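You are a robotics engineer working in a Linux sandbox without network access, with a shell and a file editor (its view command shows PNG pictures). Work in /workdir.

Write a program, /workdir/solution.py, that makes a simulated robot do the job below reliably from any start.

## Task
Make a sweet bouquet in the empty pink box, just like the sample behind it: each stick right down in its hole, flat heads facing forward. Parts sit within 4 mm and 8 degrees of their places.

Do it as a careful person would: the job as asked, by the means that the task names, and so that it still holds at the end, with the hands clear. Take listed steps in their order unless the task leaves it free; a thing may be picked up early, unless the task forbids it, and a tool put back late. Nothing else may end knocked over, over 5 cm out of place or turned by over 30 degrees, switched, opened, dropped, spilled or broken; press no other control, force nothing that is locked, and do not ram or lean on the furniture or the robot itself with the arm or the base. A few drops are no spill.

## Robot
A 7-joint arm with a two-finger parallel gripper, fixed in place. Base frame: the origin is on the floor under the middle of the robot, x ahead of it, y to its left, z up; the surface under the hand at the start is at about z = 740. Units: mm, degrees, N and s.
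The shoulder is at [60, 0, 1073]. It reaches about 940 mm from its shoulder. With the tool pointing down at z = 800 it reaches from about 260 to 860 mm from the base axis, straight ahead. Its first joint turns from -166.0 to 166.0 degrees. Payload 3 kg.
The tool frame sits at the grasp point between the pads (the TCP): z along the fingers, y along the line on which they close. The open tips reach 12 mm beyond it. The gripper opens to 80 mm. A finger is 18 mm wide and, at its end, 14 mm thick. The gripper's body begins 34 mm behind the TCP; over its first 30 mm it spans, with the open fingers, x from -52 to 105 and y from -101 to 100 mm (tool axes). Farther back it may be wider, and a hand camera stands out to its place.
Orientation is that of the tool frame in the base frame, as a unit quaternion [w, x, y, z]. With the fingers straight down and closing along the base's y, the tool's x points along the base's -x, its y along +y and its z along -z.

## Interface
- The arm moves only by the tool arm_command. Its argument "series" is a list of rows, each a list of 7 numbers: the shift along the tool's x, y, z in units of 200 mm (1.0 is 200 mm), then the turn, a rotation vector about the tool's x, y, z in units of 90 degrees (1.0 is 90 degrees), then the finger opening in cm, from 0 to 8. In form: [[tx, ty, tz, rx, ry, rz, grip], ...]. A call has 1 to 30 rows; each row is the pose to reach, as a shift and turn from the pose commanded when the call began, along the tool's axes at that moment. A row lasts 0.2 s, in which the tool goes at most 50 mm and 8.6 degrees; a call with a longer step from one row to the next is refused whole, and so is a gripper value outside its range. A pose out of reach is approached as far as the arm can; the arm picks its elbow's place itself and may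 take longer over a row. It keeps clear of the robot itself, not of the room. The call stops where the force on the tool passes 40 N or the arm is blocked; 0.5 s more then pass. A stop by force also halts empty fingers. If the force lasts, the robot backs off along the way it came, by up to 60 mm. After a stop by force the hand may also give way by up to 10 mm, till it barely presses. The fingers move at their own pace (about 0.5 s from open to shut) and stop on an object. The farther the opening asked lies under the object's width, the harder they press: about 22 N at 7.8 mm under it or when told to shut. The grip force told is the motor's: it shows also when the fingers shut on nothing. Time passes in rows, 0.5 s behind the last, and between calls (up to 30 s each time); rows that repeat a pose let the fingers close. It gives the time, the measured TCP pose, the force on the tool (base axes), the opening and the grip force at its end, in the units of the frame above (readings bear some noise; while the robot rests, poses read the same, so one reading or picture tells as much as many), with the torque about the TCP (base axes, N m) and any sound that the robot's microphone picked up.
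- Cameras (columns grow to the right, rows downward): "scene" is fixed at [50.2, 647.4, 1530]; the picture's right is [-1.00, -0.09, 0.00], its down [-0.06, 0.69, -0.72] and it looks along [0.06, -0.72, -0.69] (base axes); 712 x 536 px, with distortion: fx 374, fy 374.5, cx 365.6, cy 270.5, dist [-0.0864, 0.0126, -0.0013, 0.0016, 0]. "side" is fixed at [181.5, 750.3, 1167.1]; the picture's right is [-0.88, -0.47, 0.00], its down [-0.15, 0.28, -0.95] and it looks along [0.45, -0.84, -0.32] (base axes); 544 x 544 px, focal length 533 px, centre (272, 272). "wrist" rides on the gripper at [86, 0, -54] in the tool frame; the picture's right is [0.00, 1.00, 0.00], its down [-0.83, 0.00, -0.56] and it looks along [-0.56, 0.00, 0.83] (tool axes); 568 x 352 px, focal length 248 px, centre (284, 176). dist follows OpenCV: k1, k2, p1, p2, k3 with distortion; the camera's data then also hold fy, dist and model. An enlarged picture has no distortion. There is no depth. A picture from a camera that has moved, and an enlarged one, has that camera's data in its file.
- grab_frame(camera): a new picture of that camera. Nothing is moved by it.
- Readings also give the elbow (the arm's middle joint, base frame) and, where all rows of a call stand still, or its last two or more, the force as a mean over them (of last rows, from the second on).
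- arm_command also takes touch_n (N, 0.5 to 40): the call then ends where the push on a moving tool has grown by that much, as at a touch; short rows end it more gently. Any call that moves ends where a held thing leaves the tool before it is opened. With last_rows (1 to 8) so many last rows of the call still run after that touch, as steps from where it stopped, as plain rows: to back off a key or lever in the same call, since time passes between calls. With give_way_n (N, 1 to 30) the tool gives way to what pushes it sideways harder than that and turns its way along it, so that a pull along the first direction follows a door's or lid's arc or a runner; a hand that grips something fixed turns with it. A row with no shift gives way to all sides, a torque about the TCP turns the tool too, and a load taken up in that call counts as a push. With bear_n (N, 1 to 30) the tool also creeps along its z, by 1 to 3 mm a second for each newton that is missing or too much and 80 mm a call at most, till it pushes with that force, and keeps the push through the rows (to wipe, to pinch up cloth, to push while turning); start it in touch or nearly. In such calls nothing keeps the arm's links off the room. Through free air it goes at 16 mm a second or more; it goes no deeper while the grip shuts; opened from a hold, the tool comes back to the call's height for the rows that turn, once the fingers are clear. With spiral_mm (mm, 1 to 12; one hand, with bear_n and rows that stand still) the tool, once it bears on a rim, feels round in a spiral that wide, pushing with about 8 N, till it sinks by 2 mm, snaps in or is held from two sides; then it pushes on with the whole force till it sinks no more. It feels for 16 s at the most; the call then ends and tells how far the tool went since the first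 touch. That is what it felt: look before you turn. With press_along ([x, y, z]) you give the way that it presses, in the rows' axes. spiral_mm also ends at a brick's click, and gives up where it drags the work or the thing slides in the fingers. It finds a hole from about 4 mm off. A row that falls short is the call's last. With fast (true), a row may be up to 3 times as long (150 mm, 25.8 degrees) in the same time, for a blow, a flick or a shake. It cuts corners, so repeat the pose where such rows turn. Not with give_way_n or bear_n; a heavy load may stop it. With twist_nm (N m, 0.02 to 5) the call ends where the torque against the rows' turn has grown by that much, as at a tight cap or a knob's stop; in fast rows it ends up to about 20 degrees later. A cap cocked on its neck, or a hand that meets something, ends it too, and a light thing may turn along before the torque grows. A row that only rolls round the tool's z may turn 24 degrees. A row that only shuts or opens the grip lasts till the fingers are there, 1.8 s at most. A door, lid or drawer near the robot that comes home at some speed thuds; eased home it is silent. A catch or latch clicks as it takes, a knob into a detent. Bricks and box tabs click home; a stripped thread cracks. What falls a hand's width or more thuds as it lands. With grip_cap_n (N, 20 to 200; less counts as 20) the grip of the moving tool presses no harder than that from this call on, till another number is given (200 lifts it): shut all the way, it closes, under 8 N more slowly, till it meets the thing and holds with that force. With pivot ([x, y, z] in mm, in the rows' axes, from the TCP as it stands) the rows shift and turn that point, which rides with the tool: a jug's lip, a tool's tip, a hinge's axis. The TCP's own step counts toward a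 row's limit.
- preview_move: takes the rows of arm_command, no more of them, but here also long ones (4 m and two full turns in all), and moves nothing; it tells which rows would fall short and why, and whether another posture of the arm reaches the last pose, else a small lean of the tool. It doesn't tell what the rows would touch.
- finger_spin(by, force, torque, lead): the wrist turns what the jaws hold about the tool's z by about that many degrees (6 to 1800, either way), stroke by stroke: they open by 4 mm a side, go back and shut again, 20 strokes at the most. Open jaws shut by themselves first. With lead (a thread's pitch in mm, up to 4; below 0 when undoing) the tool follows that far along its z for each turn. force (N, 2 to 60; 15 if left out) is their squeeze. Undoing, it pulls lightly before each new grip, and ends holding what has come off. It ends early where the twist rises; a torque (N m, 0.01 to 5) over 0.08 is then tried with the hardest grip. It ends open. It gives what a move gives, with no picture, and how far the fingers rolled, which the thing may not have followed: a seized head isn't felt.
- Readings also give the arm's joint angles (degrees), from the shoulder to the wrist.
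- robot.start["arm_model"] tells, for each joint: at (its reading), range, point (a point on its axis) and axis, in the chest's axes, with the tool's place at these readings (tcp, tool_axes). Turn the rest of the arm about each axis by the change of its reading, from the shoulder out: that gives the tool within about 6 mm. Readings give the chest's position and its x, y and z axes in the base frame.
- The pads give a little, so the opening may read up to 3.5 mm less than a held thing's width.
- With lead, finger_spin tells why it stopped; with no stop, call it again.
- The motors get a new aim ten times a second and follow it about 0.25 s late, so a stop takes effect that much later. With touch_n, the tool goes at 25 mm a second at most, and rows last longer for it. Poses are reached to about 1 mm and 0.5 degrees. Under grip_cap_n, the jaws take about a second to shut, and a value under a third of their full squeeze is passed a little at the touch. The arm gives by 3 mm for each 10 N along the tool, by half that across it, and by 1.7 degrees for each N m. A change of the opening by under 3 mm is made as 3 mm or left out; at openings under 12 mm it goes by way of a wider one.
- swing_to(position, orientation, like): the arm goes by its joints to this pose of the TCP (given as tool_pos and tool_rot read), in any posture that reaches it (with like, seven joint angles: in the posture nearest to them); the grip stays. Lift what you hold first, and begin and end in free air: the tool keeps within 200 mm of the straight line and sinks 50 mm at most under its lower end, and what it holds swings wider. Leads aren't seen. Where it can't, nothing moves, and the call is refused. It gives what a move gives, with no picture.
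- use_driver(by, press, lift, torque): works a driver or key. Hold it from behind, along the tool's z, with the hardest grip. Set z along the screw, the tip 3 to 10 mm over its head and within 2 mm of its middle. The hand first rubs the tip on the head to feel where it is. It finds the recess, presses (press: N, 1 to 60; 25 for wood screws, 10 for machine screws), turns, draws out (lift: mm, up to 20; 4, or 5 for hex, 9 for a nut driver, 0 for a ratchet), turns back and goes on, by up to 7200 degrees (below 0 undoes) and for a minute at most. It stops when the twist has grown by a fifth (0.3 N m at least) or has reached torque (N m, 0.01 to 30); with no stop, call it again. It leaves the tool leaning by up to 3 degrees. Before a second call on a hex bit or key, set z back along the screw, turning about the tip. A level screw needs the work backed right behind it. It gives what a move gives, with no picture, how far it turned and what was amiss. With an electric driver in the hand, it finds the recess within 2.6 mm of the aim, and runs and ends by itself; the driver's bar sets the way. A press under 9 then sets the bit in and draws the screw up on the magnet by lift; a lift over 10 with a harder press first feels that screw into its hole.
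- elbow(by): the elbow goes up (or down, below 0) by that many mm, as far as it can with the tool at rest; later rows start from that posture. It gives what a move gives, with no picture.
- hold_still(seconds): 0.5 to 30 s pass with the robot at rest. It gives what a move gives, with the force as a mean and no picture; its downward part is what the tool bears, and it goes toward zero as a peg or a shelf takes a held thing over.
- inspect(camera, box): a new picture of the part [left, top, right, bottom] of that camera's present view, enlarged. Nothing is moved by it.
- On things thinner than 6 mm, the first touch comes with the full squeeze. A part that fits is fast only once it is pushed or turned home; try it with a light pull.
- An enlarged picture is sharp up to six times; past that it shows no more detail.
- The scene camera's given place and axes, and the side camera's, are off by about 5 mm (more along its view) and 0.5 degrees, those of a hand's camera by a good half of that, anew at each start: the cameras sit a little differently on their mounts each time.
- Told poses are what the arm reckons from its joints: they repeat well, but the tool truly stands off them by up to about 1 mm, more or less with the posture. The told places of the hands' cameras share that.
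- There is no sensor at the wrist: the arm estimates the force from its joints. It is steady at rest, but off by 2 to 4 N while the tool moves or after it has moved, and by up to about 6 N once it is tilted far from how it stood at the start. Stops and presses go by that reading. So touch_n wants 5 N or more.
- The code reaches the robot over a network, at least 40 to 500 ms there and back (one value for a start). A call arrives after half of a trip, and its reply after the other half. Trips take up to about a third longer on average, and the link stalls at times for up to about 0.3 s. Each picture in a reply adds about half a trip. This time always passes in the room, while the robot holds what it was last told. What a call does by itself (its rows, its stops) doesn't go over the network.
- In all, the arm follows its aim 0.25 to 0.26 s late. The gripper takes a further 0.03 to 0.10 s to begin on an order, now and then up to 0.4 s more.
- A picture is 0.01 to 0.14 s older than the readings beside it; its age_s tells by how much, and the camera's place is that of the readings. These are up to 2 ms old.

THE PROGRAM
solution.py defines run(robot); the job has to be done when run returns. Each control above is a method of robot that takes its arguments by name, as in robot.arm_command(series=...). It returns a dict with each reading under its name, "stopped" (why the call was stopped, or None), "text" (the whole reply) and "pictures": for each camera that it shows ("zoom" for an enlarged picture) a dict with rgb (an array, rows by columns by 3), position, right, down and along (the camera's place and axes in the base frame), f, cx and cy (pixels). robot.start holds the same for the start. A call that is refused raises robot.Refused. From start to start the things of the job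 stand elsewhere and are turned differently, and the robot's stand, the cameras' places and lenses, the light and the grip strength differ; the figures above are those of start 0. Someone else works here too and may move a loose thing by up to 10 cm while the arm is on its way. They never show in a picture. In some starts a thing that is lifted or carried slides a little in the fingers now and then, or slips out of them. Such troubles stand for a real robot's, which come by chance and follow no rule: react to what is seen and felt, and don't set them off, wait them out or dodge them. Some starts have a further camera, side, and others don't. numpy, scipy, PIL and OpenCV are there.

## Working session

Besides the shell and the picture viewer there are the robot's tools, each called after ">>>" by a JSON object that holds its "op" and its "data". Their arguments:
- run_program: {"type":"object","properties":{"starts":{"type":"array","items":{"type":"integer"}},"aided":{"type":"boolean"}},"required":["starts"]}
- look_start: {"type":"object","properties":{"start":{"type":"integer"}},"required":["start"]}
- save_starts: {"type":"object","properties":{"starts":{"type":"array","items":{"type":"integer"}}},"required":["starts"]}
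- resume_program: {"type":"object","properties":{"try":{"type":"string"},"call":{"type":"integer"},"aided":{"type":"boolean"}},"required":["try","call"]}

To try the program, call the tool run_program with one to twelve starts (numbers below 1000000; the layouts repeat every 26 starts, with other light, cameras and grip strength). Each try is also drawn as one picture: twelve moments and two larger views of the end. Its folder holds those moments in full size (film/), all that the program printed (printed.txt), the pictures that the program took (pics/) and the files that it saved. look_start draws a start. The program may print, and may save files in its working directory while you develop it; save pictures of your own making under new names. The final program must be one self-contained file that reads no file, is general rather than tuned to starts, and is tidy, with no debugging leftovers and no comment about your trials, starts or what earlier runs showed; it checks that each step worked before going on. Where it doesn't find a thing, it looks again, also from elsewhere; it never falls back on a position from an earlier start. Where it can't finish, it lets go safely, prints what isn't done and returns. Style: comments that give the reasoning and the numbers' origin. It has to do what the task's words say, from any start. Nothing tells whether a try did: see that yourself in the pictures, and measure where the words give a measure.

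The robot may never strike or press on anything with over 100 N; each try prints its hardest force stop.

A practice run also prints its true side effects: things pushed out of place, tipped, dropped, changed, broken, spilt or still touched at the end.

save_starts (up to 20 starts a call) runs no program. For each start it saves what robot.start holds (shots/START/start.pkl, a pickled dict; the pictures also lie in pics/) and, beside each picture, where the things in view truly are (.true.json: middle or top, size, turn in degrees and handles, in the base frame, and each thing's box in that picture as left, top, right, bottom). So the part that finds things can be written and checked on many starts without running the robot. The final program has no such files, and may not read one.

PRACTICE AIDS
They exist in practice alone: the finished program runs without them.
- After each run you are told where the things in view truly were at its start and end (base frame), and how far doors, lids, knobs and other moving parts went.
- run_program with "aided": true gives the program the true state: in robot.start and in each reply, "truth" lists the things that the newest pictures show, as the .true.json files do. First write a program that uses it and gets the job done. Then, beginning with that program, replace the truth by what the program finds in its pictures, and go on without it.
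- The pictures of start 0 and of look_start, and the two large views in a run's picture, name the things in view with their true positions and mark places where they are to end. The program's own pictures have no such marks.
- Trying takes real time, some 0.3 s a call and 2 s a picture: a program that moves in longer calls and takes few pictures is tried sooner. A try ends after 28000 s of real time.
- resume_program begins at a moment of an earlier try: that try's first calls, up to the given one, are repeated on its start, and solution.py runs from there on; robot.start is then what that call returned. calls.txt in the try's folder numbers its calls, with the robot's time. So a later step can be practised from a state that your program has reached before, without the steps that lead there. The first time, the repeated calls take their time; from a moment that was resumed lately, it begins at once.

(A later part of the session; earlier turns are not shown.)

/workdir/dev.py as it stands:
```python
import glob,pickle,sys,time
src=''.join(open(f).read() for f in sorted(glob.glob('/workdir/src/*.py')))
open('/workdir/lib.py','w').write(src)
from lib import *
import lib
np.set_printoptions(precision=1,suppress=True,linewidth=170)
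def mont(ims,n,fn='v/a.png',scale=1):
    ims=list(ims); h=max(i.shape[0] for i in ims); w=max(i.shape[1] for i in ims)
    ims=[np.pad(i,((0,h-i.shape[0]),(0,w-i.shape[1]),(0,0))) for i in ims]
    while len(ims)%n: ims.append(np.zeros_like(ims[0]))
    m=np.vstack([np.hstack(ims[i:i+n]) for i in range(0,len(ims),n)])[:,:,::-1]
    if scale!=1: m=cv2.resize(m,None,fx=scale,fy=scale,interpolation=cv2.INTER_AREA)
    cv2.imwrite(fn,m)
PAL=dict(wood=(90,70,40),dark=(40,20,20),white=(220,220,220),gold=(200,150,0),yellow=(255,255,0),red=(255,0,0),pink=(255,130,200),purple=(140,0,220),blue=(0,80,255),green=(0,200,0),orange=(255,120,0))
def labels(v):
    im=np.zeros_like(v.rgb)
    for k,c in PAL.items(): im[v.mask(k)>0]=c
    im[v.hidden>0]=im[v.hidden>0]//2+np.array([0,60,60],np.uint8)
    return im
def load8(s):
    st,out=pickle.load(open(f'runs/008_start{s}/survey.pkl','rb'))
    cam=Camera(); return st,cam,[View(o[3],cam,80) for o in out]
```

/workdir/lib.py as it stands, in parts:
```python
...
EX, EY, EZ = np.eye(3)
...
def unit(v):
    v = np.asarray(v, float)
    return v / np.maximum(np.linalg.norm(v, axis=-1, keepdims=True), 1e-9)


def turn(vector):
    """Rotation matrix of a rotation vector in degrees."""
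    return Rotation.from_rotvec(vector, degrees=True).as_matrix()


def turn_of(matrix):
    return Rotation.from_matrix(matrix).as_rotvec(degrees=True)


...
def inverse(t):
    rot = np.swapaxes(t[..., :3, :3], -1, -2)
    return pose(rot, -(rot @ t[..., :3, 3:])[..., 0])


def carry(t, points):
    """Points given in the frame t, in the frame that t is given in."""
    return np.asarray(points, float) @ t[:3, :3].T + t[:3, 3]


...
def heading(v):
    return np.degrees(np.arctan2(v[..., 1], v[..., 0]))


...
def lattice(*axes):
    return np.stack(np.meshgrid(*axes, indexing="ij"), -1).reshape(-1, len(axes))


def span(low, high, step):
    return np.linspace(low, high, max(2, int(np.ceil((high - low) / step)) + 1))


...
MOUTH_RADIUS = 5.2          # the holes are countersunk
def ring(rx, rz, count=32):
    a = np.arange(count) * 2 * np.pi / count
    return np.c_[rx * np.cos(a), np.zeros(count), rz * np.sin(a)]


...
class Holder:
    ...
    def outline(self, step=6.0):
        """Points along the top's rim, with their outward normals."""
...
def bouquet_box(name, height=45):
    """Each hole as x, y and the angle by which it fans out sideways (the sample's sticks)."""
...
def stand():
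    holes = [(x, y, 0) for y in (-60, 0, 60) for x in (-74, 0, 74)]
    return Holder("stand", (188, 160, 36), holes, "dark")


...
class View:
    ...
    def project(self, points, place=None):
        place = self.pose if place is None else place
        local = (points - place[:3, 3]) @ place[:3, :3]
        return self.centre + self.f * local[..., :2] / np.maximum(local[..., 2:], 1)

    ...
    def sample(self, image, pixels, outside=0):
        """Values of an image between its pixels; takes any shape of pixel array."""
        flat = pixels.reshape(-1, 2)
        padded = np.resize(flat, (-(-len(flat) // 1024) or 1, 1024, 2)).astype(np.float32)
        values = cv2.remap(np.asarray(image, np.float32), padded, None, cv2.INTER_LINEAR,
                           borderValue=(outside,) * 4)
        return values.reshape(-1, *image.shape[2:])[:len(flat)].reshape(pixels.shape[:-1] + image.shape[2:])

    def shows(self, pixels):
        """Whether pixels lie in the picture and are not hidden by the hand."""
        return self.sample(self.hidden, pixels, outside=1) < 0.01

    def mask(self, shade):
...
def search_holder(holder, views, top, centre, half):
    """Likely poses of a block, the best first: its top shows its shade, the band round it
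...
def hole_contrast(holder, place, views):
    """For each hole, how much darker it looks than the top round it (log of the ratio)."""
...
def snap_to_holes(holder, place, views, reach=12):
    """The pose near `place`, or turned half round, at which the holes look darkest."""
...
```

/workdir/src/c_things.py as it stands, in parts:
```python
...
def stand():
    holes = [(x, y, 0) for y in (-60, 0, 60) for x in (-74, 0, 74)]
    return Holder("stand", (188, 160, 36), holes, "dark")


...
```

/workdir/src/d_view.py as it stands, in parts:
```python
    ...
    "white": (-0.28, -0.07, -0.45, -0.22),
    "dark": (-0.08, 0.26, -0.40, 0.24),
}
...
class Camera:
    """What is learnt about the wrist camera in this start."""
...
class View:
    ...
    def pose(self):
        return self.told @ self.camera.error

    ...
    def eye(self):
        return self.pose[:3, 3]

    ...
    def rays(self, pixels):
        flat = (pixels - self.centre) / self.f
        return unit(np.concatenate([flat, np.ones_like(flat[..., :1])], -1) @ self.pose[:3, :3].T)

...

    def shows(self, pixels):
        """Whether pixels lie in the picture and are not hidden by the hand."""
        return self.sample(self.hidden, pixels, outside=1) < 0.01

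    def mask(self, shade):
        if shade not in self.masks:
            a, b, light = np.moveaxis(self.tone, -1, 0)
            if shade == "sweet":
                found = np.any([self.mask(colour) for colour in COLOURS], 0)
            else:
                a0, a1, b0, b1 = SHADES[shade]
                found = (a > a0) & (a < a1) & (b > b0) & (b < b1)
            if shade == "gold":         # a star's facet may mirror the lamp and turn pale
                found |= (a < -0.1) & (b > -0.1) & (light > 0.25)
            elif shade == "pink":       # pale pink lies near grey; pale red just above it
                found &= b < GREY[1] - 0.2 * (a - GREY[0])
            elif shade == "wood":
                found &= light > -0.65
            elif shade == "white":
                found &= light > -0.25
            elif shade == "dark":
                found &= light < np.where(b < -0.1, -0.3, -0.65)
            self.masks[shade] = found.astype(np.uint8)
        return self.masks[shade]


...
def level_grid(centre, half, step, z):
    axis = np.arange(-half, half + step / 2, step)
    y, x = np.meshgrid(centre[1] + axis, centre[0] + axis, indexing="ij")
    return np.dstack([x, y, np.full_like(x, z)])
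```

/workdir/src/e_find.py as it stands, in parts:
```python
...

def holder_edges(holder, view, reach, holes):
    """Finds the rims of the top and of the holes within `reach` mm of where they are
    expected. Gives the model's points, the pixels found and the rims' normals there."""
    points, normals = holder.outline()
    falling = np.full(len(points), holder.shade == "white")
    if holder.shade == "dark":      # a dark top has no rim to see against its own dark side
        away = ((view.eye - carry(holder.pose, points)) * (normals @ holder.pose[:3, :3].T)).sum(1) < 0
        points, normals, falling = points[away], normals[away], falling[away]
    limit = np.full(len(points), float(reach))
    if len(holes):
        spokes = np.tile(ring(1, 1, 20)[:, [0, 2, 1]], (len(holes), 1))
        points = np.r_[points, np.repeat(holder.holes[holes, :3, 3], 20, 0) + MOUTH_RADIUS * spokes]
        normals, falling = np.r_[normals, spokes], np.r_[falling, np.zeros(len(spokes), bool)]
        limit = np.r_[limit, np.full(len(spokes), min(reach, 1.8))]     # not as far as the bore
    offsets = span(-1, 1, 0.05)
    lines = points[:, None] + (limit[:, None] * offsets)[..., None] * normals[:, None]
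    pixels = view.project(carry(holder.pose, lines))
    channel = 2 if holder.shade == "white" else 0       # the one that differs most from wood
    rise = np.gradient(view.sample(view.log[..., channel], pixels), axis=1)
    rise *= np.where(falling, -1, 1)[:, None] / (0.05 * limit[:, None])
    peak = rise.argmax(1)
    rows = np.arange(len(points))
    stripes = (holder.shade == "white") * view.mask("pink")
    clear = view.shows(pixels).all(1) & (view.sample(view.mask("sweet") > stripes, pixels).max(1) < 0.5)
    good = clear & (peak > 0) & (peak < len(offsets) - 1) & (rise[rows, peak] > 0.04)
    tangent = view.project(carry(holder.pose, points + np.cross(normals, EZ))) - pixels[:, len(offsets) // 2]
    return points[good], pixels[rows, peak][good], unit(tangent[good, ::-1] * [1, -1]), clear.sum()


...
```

View /workdir/v/a.png

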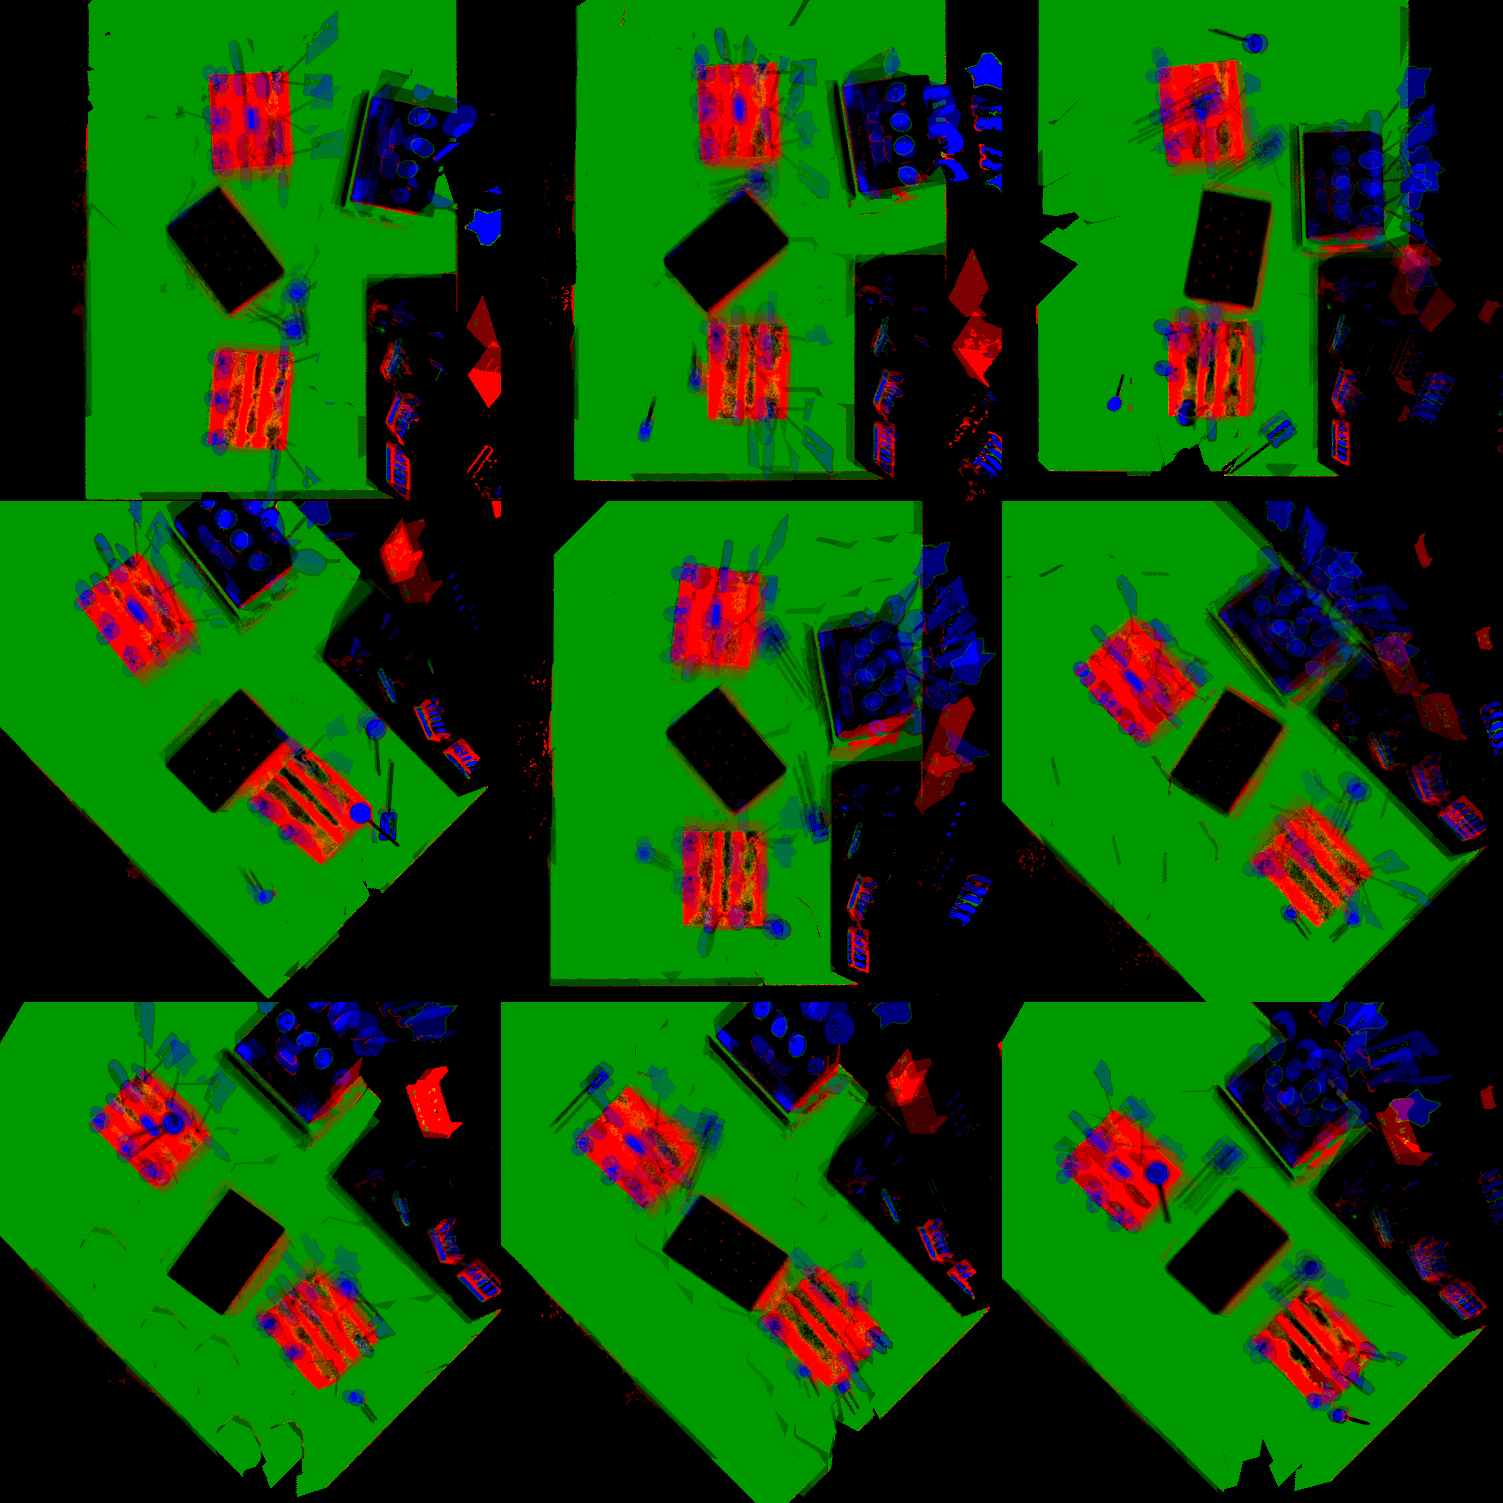

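```bash
cd /workdir && cat > t0.py <<'E'
from dev import *
import matplotlib
E
python3 -c "import matplotlib" ; cat > t0.py <<'E'
from dev import *
ims=[]
def scat(X,Y,col,im,xr,yr):
    x=((X-xr[0])/(xr[1]-xr[0])*399).astype(int); y=(399-(Y-yr[0])/(yr[1]-yr[0])*399).astype(int)
    ok=(x>=0)&(x<400)&(y>=0)&(y<400); H=np.zeros((400,400)); np.add.at(H,(y[ok],x[ok]),1)
    im[...,col]=np.clip(np.log1p(H)*70,0,255)
A=[];W=[]
for s in range(9):
    st,cam,vs=load8(s)
    B=[t for t in st['truth'] if 'box' in t['name']][0]
    ps=search_holder(stand(),vs,776,B['centre'],450)[:2]
    a=[];w=[]
    for p in ps:
        P=carry(p,lattice(span(-60,60,1.5),span(-60,60,1.5),[0]))
        Q=lattice(span(-200,200,4),span(-200,200,4),[-36]); Q=carry(p,Q[np.abs(Q[:,:2]).max(1)>110])
        for v in vs:
            for X,o in((P,a),(Q,w)):
                px=v.project(X); ok=v.shows(px)&(v.sample(v.mask('sweet'),px)<0.01)
                o.append(v.sample(v.tone,px)[ok])
    a=np.vstack(a);w=np.vstack(w);A.append(a);W.append(w)
    print(s,np.percentile(a,[5,50,95],axis=0).T.round(2).tolist(),np.percentile(w,[5,50,95],axis=0).T.round(2).tolist())
A=np.vstack(A);W=np.vstack(W)
for i,j,xr,yr in((0,1,(-.4,.6),(-.6,.4)),(0,2,(-.4,.6),(-1.5,.5)),(1,2,(-.6,.4),(-1.5,.5))):
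    im=np.zeros((400,400,3),np.uint8); scat(A[:,i],A[:,j],0,im,xr,yr); scat(W[:,i],W[:,j],1,im,xr,yr)
    im[::40,:,2]=160; im[:,::40,2]=160; ims.append(im)
mont(ims,3)
E
python3 t0.py
```

```text
0 [[-0.04, 0.05, 0.1], [-0.27, -0.17, -0.1], [-0.75, -0.52, -0.3]] [[-0.14, -0.0, 0.03], [-0.31, -0.01, 0.06], [-0.26, -0.0, 0.22]]
1 [[-0.05, 0.04, 0.1], [-0.27, -0.16, -0.08], [-0.77, -0.52, -0.31]] [[-0.15, -0.0, 0.03], [-0.3, -0.0, 0.07], [-0.32, -0.0, 0.23]]
2 [[-0.04, 0.05, 0.11], [-0.24, -0.15, -0.06], [-0.84, -0.48, -0.21]] [[-0.15, -0.0, 0.04], [-0.28, 0.01, 0.09], [-0.39, -0.01, 0.2]]
3 [[-0.03, 0.05, 0.1], [-0.25, -0.15, -0.08], [-0.84, -0.55, -0.25]] [[-0.15, -0.01, 0.03], [-0.3, -0.0, 0.07], [-0.43, 0.0, 0.27]]
4 [[-0.03, 0.05, 0.1], [-0.26, -0.17, -0.08], [-0.74, -0.47, -0.26]] [[-0.15, -0.01, 0.03], [-0.31, -0.01, 0.07], [-0.27, 0.01, 0.28]]
5 [[-0.03, 0.04, 0.11], [-0.25, -0.15, -0.07], [-0.96, -0.52, -0.26]] [[-0.1, 0.01, 0.04], [-0.23, 0.01, 0.08], [-0.43, -0.03, 0.15]]
6 [[-0.11, 0.03, 0.09], [-0.3, -0.17, -0.08], [-0.93, -0.57, -0.3]] [[-0.05, 0.0, 0.03], [-0.2, 0.01, 0.08], [-0.34, -0.02, 0.13]]
7 [[-0.05, 0.03, 0.1], [-0.26, -0.17, -0.08], [-0.88, -0.56, -0.26]] [[-0.15, -0.01, 0.03], [-0.3, -0.0, 0.07], [-0.48, -0.01, 0.24]]
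8 [[-0.05, 0.03, 0.1], [-0.27, -0.18, -0.08], [-0.85, -0.53, -0.27]] [[-0.05, -0.0, 0.03], [-0.2, -0.0, 0.07], [-0.39, -0.02, 0.15]]Traceback (most recent call last):
  File "<string>", line 1, in <module>
    import matplotlib
ModuleNotFoundError: No module named 'matplotlib'
```

View /workdir/v/a.png

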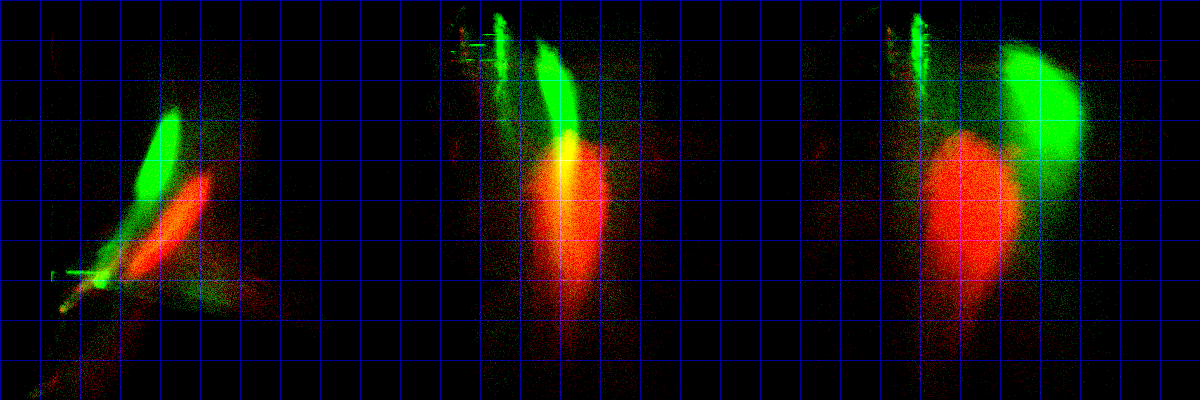

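```bash
cd /workdir && python3 - <<'E'
import re
p='src/d_view.py'; s=open(p).read()
s=s.replace('''    "dark": (-0.08, 0.26, -0.40, 0.24),''','''    "dark": (-0.10, 0.22, -0.36, 0.10),''')
s=s.replace('''            elif shade == "wood":
                found &= light > -0.65
''','''            elif shade == "wood":       # the grain of both woods runs along this line
                found &= (light > -0.8) & (b > 1.45 * a - 0.11)
''')
s=s.replace('''                found &= light < np.where(b < -0.1, -0.3, -0.65)
''','''                found &= (light < -0.1) & (b < 1.45 * a - 0.11)
''')
s=s.replace('''    def shows(self, pixels):''','''    def across(self, image, pixels, normals, reach):
        """Profiles of an image across a line, in half pixels, and their places."""
        offsets = np.arange(-np.ceil(2 * reach), np.ceil(2 * reach) + 1) / 2
        return self.sample(image, pixels[:, None] + offsets[:, None] * normals[:, None]), offsets

    def shows(self, pixels):''')
open(p,'w').write(s)
p='src/e_find.py'; s=open(p).read()
i=s.index('def holder_edges')
s=s[:i]+'''def slope(profiles):
    return ndimage.gaussian_filter1d(profiles, 1.5, axis=1, order=1, mode="nearest")


def peaks(scores, offsets):
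    """The place of each row's highest value, between the samples, and that value."""
    best = scores[:, 1:-1].argmax(1) + 1
    a, b, c = (scores[np.arange(len(scores)), best + k] for k in (-1, 0, 1))
    between = np.clip(0.25 * (c - a) / np.maximum(2 * b - a - c, 1e-9), -0.5, 0.5)
    return offsets[best] + between, np.where((b >= a) & (b >= c), b, 0)


def normals_of(view, points, tangents, outward):
    """Normals in the picture of a line through the points, on the side of `outward`."""
    pixels = view.project(points)
    normals = unit((view.project(points + tangents) - pixels)[:, ::-1] * [1, -1])
    return normals * np.sign((normals * (view.project(points + outward) - pixels)).sum(1, keepdims=True))


def holder_edges(holder, view, reach, holes):
    """Finds the rims of the top and of the holes within `reach` mm of where they are
    expected. Gives the model's points, the pixels found, the rims' normals there and which
    belong to holes, and then the number of points that are in view."""
    points, outward = holder.outline()
    if holder.shade == "dark":      # a dark top has no rim to see against its own dark side
        away = (outward * (carry(inverse(holder.pose), view.eye) - points)).sum(1) < 0
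        points, outward = points[away], outward[away]
    spokes = np.tile(ring(1, 1, 20)[:, [0, 2, 1]], (len(holes), 1))
    is_hole = np.arange(len(points) + len(spokes)) >= len(points)
    points = np.r_[points, np.repeat(holder.holes[holes, :3, 3], 20, 0) + MOUTH_RADIUS * spokes]
    outward = np.r_[outward, spokes] @ holder.pose[:3, :3].T
    places = carry(holder.pose, points)
    pixels, normals = view.project(places), normals_of(view, places, np.cross(outward, EZ), outward)
    scale = min(view.scale(holder.pose[:3, 3]), 10)
    # blue tells white from wood best, and green the two woods
    light, offsets = view.across(view.rgb[..., 2 if holder.shade == "white" else 1], pixels, normals,
                                 reach * scale + 1)
    rise = slope(light) / (light.mean(1, keepdims=True) + 8)
    rise[~is_hole] *= -1 if holder.shade == "white" else 1
    rise[is_hole] *= np.abs(offsets) < 1.8 * scale + 0.5        # not as far as the bore
    shift, strength = peaks(rise, offsets)
    sweets = view.mask("sweet") > (holder.shade == "white") * view.mask("pink")     # pink stripes
    clear = view.across(1.0 - (sweets | view.hidden), pixels, normals, offsets[-1] + 1)[0].min(1) > 0.5
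    good = clear & (strength > 0.012)
    return (points[good], (pixels + shift[:, None] * normals)[good], normals[good], is_hole[good]), clear.sum()


def fit_holder(holder, views, reaches=(4, 2, 1.5), free=None, calibrate=False):
    """Refines a block's pose by its rims, and with `calibrate` its height and the camera's
    mount too. Gives the share of the rims in view that then lie within 0.6 mm."""
    camera, share = views[0].camera, 0.0
    for reach in reaches:
        holes = [] if reach > 4 else range(len(holder.holes)) if free is None else free
        found, counts = zip(*[holder_edges(holder, view, reach, list(holes)) for view in views])
        if sum(len(edges[0]) for edges in found) < 25:
            return 0.0

        def moved(x):
            place = holder.pose @ pose(turn(x[2] * EZ), (x[0], x[1], x[5] if calibrate else 0))
            return place, camera.error @ pose(turn(x[9:]), x[6:9]) if calibrate else camera.error

        def misses(x):
            """x[3] and x[4] take up what blur adds to the top and to the holes all round."""
            place, error = moved(x)
            return np.concatenate([
                (((view.project(carry(place, points), view.told @ error) - pixels) * normals).sum(1)
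                 + np.where(is_hole, x[4], x[3])) / view.scale(place[:3, 3])
                for view, (points, pixels, normals, is_hole) in zip(views, found)])

        weights = np.array([0.01, 0.01, 0.01, 1, 1, 0.1, 0.02, 0.02, 0.02, 0.1, 0.1, 0.1])[:12 if calibrate else 5]
        fit = least_squares(lambda x: np.r_[misses(x), weights * x], 0 * weights, loss="cauchy", f_scale=reach / 5)
        share = (np.abs(misses(fit.x)) < 0.6).sum() / sum(counts)
        holder.pose, camera.error = moved(fit.x)
        holder.debug = fit.x[3:5], np.median(np.abs(misses(fit.x)))
    return share
'''
open(p,'w').write(s)
E
cat > t0.py <<'E'
from dev import *
d=pickle.load(open('runs/006_start14/geo.pkl','rb'))
print([(x[0],x[3]['f']) for x in d])
cam=Camera()
st=pickle.load(open('shots/14/start.pkl','rb')); View(st['pictures']['wrist'],cam,80)
vs=[View(x[3],cam,80) for x in d if x[0]=='box']
box=bouquet_box('box'); box.pose=pose(turn(-86*EZ),(606,-21,785))
for sub in (vs,vs[:4],vs[4:],vs[::2]):
    cam.error=np.eye(4); box.pose=pose(turn(-86*EZ),(606,-21,785))
    sh=fit_holder(box,sub,(8,4,2,1.5),calibrate=True)
    print(round(sh,2),box.pose[:3,3],round(heading(box.pose[:3,0]),2),cam.error[:3,3],turn_of(cam.error[:3,:3]).round(2).tolist(),box.debug)
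fit_holder(box,vs,(4,2,1.5),calibrate=True)
print(np.load('he14.npy'))
d=pickle.load(open('runs/007_start14/geo.pkl','rb'))
for k in (0,3):
    sv=[View(x[3],cam,80) for x in d[k:k+3]]
    h=stand(); ps=search_holder(h,sv,776,d[k][1],300); h.pose=ps[0]
    print(fit_holder(h,sv,(8,4,2,1.5)),h.pose[:3,3],heading(h.pose[:3,0]),h.debug)
    for v in sv:
        (P,px,n,ih),c=holder_edges(h,v,6,[])
        r=v.rays(px); X=carry(inverse(h.pose),v.eye+r*((776-v.eye[2])/r[:,2])[:,None])
        print([np.round(np.median(X[np.abs(P[:,a]*s-h.size[a]/2)<.01,a]),1) for a in (0,1) for s in (-1,1)])
    cells=carry(h.pose,level_grid((0,0),110,0.25,0).reshape(-1,3)).reshape(881,881,3)
    mont([np.median([v.sample(v.rgb,v.project(cells)) for v in sv],0).astype(np.uint8)],1,f'v/s{k}.png')
E
python3 t0.py
```

```text
[('box', 496.1), ('box', 496.1), ('box', 496.1), ('box', 496.1), ('box', 496.1), ('box', 496.1), ('box', 496.1), ('box', 496.1), ('stand', 496.1), ('stand', 496.1), ('stand', 496.1), ('stand', 496.1), ('stand', 496.1), ('stand', 496.1), ('sample', 446.4), ('sample', 446.4), ('sample', 446.4), ('sample', 446.4), ('sample', 446.4), ('sample', 446.4)]
0.93 [605.6 -20.6 785.2] -86.17 [ 3.7 -0.5  7. ] [-0.4, 0.09, -0.26] (array([ 0. , -0.2]), np.float64(0.09821546908869559))
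0.94 [605.7 -20.7 785.4] -86.76 [ 4.4 -0.7  6.8] [-0.45, -0.08, 0.3] (array([ 0. , -0.2]), np.float64(0.07497271979102407))
0.92 [605.7 -20.6 784.9] -85.63 [ 3.5 -0.4  7.1] [-0.35, 0.15, -0.79] (array([ 0.1, -0.2]), np.float64(0.09371361346428414))
0.92 [605.6 -20.6 785. ] -87.11 [ 4.5 -0.3  7.1] [-0.36, -0.07, 0.67] (array([ 0.1, -0.2]), np.float64(0.07777626269080044))
[ 3.4 -0.8  7.   0.4 -0.2  0.4]
0.5495327102803739 [617.8 261.5 776. ] 84.92030314467428 (array([ 0.3, -0.9]), np.float64(0.45570370214102296))
[np.float64(-95.8), np.float64(94.4), np.float64(-79.9), np.float64(80.3)]
[np.float64(-94.0), np.float64(94.8), np.float64(-79.8), np.float64(80.2)]
[np.float64(-95.5), np.float64(94.5), np.float64(-80.0), np.float64(79.9)]
0.5323624595469255 [ 587.1 -275.   776. ] 94.8065739402037 (array([-0. , -0.7]), np.float64(0.3152218439790961))
[np.float64(-95.2), np.float64(95.0), np.float64(-79.9), np.float64(80.1)]
[np.float64(-97.3), np.float64(95.2), np.float64(-79.8), np.float64(80.0)]
[np.float64(-95.0), np.float64(94.0), np.float64(-79.8), np.float64(79.9)]
```

```bash
cd /workdir && sed -i 's/(188, 160, 36)/(190, 160, 36)/' src/c_things.py && cat > t.py <<'E'
from dev import *
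ims=[]
for s in range(9):
    st,cam,vs=load8(s); t0=time.time()
    box=bouquet_box('box'); c=search_holder(box,vs,785,(400,200),800)
    cs=[snap_to_holes(box,p,vs) for p in c]; sc=[np.median(hole_contrast(box,p,vs)) for p in cs]
    box.pose=cs[int(np.argmax(sc))]
    sh=fit_holder(box,vs,(8,4,2,1.5),calibrate=True)
    B=[t for t in st['truth'] if 'box' in t['name']][0]
    print(s,np.round(sc,2),box.pose[:3,3]-B['centre'],round(heading(box.pose[:3,0])-B['yaw'],1),round(sh,2),cam.error[:3,3],turn_of(cam.error[:3,:3]),box.debug)
    for p in search_holder(stand(),vs,776,box.pose[:3,3],600):
        h=stand(); h.pose=p; sh=fit_holder(h,vs,(8,4,2,1.5))
        print('    stand',h.pose[:3,3],round(heading(h.pose[:3,0]),1),round(sh,2),np.round(hole_contrast(h,h.pose,vs),1),h.debug)
    for p in search_holder(bouquet_box('s'),vs,819,box.pose[:3,3],600):
        h=bouquet_box('s',79); h.pose=p; sh=fit_holder(h,vs,(8,4,2,1.5))
        print('    sample',h.pose[:3,3],round(heading(h.pose[:3,0]),1),round(sh,2),np.round(np.median(hole_contrast(h,h.pose,vs)),2))
E
python3 t.py
```

```text
0 [0.5 0.  0.  0.  0. ] [-0.2  0.3 23.1] 0.4 0.88 [-0.6  0.2 -0.2] [-0.1  0.2  0.2] (array([ 0.1, -0.4]), np.float64(0.17865719636487942))
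    stand [ 585.6 -347.9  776. ] 85.2 0.58 [ 0.3  0.4  0.2  0.5  0.7  0.6  0.  -0.2  0. ] (array([-0.2, -0.6]), np.float64(0.39267651998870345))
    stand [585.4 213.2 776. ] 93.0 0.46 [ 0.2  0.2  0.2  0.4 -0.   0.4  0.2  0.2  0.2] (array([-0.2, -0.3]), np.float64(0.5992281190725292))Traceback (most recent call last):
  File "/workdir/t.py", line 13, in <module>
    print('    stand',h.pose[:3,3],round(heading(h.pose[:3,0]),1),round(sh,2),np.round(hole_contrast(h,h.pose,vs),1),h.debug)
                                                                                                                     ^^^^^^^
AttributeError: 'Holder' object has no attribute 'debug'
```

```bash
cd /workdir && sed -i 's/h.debug/getattr(h,"debug",0)/; s/box.pose\[:3,3\]-B\[.centre.\]/box.pose[:3,3]-B["centre"]-23*EZ/' t.py && python3 t.py | sed 's/np.float64//; s/array//' | cut -c1-150
```

```text
0 [0.5 0.  0.  0.  0. ] [-0.2  0.3  0.1] 0.4 0.88 [-0.6  0.2 -0.2] [-0.1  0.2  0.2] (([ 0.1, -0.4]), (0.17865719636487942))
    stand [ 585.6 -347.9  776. ] 85.2 0.58 [ 0.3  0.4  0.2  0.5  0.7  0.6  0.  -0.2  0. ] (([-0.2, -0.6]), (0.39267651998870345))
    stand [585.4 213.2 776. ] 93.0 0.46 [ 0.2  0.2  0.2  0.4 -0.   0.4  0.2  0.2  0.2] (([-0.2, -0.3]), (0.5992281190725292))
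    stand [1092.8 -347.7  776. ] 81.0 0.0 [ 0.   0.   0.   0.   0.  -0.   0.  -0.   0.1] 0
    sample [537.8 -56.8 819. ] 127.3 0.07 0.01
    sample [872.3 140.5 819. ] 77.7 0.31 -0.01
    sample [1056.8  489.3  819. ] 9.0 0.0 0.0
    sample [ 927.4 -449.7  819. ] 96.8 0.1 0.0
    sample [1029.8  345.3  819. ] 57.0 0.0 0.0
1 [0.5 0.  0.  0.  0. ] [-0.5  0.   0.8] 0.1 0.87 [ 2.  -0.2 -0.4] [-0.2 -0.  -0. ] (([ 0.3, -0.7]), (0.23006528958933986))
    stand [587.1 339.6 776. ] 92.7 0.6 [ 0.2  0.1  0.1  0.5 -0.1  0.4  0.1  0.2  0.2] (([ 0. , -0.9]), (0.46595597427386654))
    stand [ 604.9 -182.3  776. ] 90.0 0.38 [0.1 0.5 0.2 0.2 0.5 0.2 0.4 0.4 0. ] (([ 0.1, -0.7]), (0.7339208395495295))
    sample [565.5  50.5 819. ] 41.3 0.1 0.01
    sample [1114.2 -411.1  819. ] 157.5 0.11 -0.0
    sample [1086.2  100.9  819. ] 160.8 0.04 -0.0
    sample [860.6 291.1 819. ] 98.6 0.17 -0.0
    sample [1064.9  581.4  819. ] 0.6 0.0 0.0
2 [0.4 0.  0.  0. ] [0.4 0.7 0.7] 0.5 0.86 [ 0.1  0.1 -0.4] [-0.1 -0.  -0.1] (([ 0.1, -0.3]), (0.1968075377542861))
    stand [ 605.2 -181.5  776. ] 90.0 0.48 [0.5 0.6 0.4 0.4 0.7 0.4 0.4 0.2 0.2] (([ 0.1, -0.4]), (0.6068277443587418))
    stand [593.4 337.  776. ] 96.5 0.52 [ 0.5  0.3  0.5  0.5 -0.   0.7  0.2  0.2  0.3] (([ 0.1, -0.5]), (0.5074977401162561))
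    sample [651.9  59.  819. ] 81.5 0.04 0.01
    sample [868.1 188.9 819. ] 91.7 0.21 -0.02
    sample [235.6 514.6 819. ] 122.2 0.0 0.0
    sample [ 239.1 -226.4  819. ] 90.6 0.2 0.0
    sample [1041.5  497.8  819. ] 89.7 0.06 0.0
3 [0.4 0.  0.1] [0.2 0.9 0.8] 0.4 0.86 [ 1.9 -1.  -3.2] [ 0.2 -0.2 -0.1] (([ 0.1, -0.2]), (0.20394667689725654))
    stand [295.5 650.9 776. ] 127.8 0.46 [ 0.2  0.2  0.2  0.4 -0.1  0.5  0.2  0.1  0.2] (([ 0.1, -0.4]), (0.6102637119585059))
    stand [649.6 266.4 776. ] 138.3 0.43 [-0.   0.5  0.3  0.6  0.6  0.7  0.5  0.1  0.1] (([ 0.2, -0.5]), (0.6471868885374382))
    sample [484.8 372.2 819. ] 45.4 0.07 0.0
    sample [489.6 784.7 819. ] 127.8 0.24 -0.01
    sample [338.1  64.6 819. ] 134.9 0.17 0.0
4 [0.5 0.  0. ] [-0.9  0.4  2.1] 0.4 0.86 [-1.5 -1.5 -1.9] [-0.2  0.1  0.1] (([ 0.1, -0.4]), (0.20634049301855328))
    stand [ 604.3 -181.2  776. ] 90.1 0.51 [0.5 0.4 0.3 0.3 0.6 0.6 0.4 0.1 0.1] (([ 0.5, -1.3]), (0.44236644278558224))
    stand [592.9 344.4 776. ] 83.0 0.52 [0.5 0.3 0.2 0.4 0.  0.2 0.2 0.2 0.1] (([ 0.3, -1.1]), (0.5316868312739241))
    sample [615.3  73.2 819. ] 125.0 0.05 0.02
    sample [880.8 218.6 819. ] 100.4 0.2 0.0
    sample [917.6 -38.4 819. ] 90.1 0.09 0.01
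5 [0.2 0.  0.  0. ] [-0.1 -0.3  0.2] -0.2 0.85 [ 3.3 -3.  -0.6] [-0.   0.2 -0.1] (([ 0.2, -0.5]), (0.2227084991664946))
    stand [662.1 334.3 776. ] 134.9 0.47 [0.2 0.5 0.3 0.6 0.4 0.2 0.5 0.5 0.2] (([-0.1, -0.7]), (0.6076947764219538))
    stand [311.2 717.3 776. ] 132.0 0.4 [ 0.3  0.2  0.2  0.3 -0.1  0.2  0.1  0.1 -0.1] (([-0. , -0.5]), (0.7661657607655302))
    sample [494.6 574.3 819. ] 51.9 0.04 -0.0
    sample [595.3 811.9 819. ] 129.1 0.25 -0.01
6 [0.3 0.  0.  0.  0. ] [-1.6  1.2  1.8] -0.3 0.87 [-1.2  1.1 -6.9] [ 0.5  0.  -0. ] (([ 0.3, -0.7]), (0.25119732763093006))
    stand [666.2 229.  776. ] 130.9 0.55 [0.1 0.4 0.2 0.4 0.5 0.3 0.4 0.1 0.1] (([ 0.2, -0.9]), (0.49290217371266026))
    stand [330.7 634.2 776. ] 135.5 0.47 [ 0.2  0.   0.   0.4 -0.1  0.3 -0.   0.1  0. ] (([ 0.1, -0.8]), (0.4831442545573833))
    sample [490.3 383.7 819. ] 53.7 0.08 0.01
    sample [623.4 766.  819. ] 135.4 0.28 -0.01
    sample [-49.4 434.7 819. ] 135.9 0.11 0.0
    sample [995.  670.8 819. ] 16.6 0.08 -0.0
    sample [1011.2  162.   819. ] 40.7 0.04 0.0
7 [0.5 0.  0.  0. ] [-0.7 -1.5  2.1] 0.3 0.76 [ 0.5  1.8 -3.1] [0.1 0.  0.1] (([-0. , -0.3]), (0.33381855385736803))
    stand [626.2 297.6 776. ] 134.9 0.44 [-0.2  0.5  0.3  0.2  0.6  0.7  0.5  0.5  0.1] (([ 0.3, -1.2]), (0.5961293130882985))
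    stand [252.1 659.9 776. ] 136.9 0.37 [0.5 0.3 0.5 0.4 0.  0.3 0.2 0.1 0.3] (([ 0.4, -0.7]), (0.8171836025161168))
    sample [436.9 447.2 819. ] 145.0 0.07 0.0
    sample [534.4 849.8 819. ] 133.8 0.22 -0.02
    sample [ 513.3 1045.3  819. ] 165.9 0.05 0.0
    sample [356.4  34.7 819. ] 128.9 0.1 -0.0
    sample [-45.4 439.8 819. ] 134.9 0.15 0.0
8 [ 0.4  0.   0.   0.  -0. ] [ 0.1 -1.1  0.6] 0.0 0.9 [ 0.2 -1.5  1.3] [-0.3 -0.2 -0.1] (([ 0.3, -0.7]), (0.1936966976505154))
    stand [662.5 334.  776. ] 135.0 0.61 [ 0.1  0.4  0.3  0.2  0.5  0.5 -0.1  0.4  0.1] (([-0.1, -1. ]), (0.3898374297539229))
    stand [280.2 689.  776. ] 137.2 0.67 [ 0.4  0.3  0.3  0.5 -0.   0.2  0.2  0.2  0.2] (([-0.1, -1. ]), (0.40425473319963834))
    sample [510.7 511.1 819. ] 47.1 0.09 0.01
    sample [607.1 815.1 819. ] 129.4 0.25 -0.01
    sample [-106.9  547.9  819. ] 174.0 0.0 0.0
    sample [1014.2  290.   819. ] 31.0 0.02 0.0
    sample [774.7 653.6 819. ] 136.3 0.08 0.0
```

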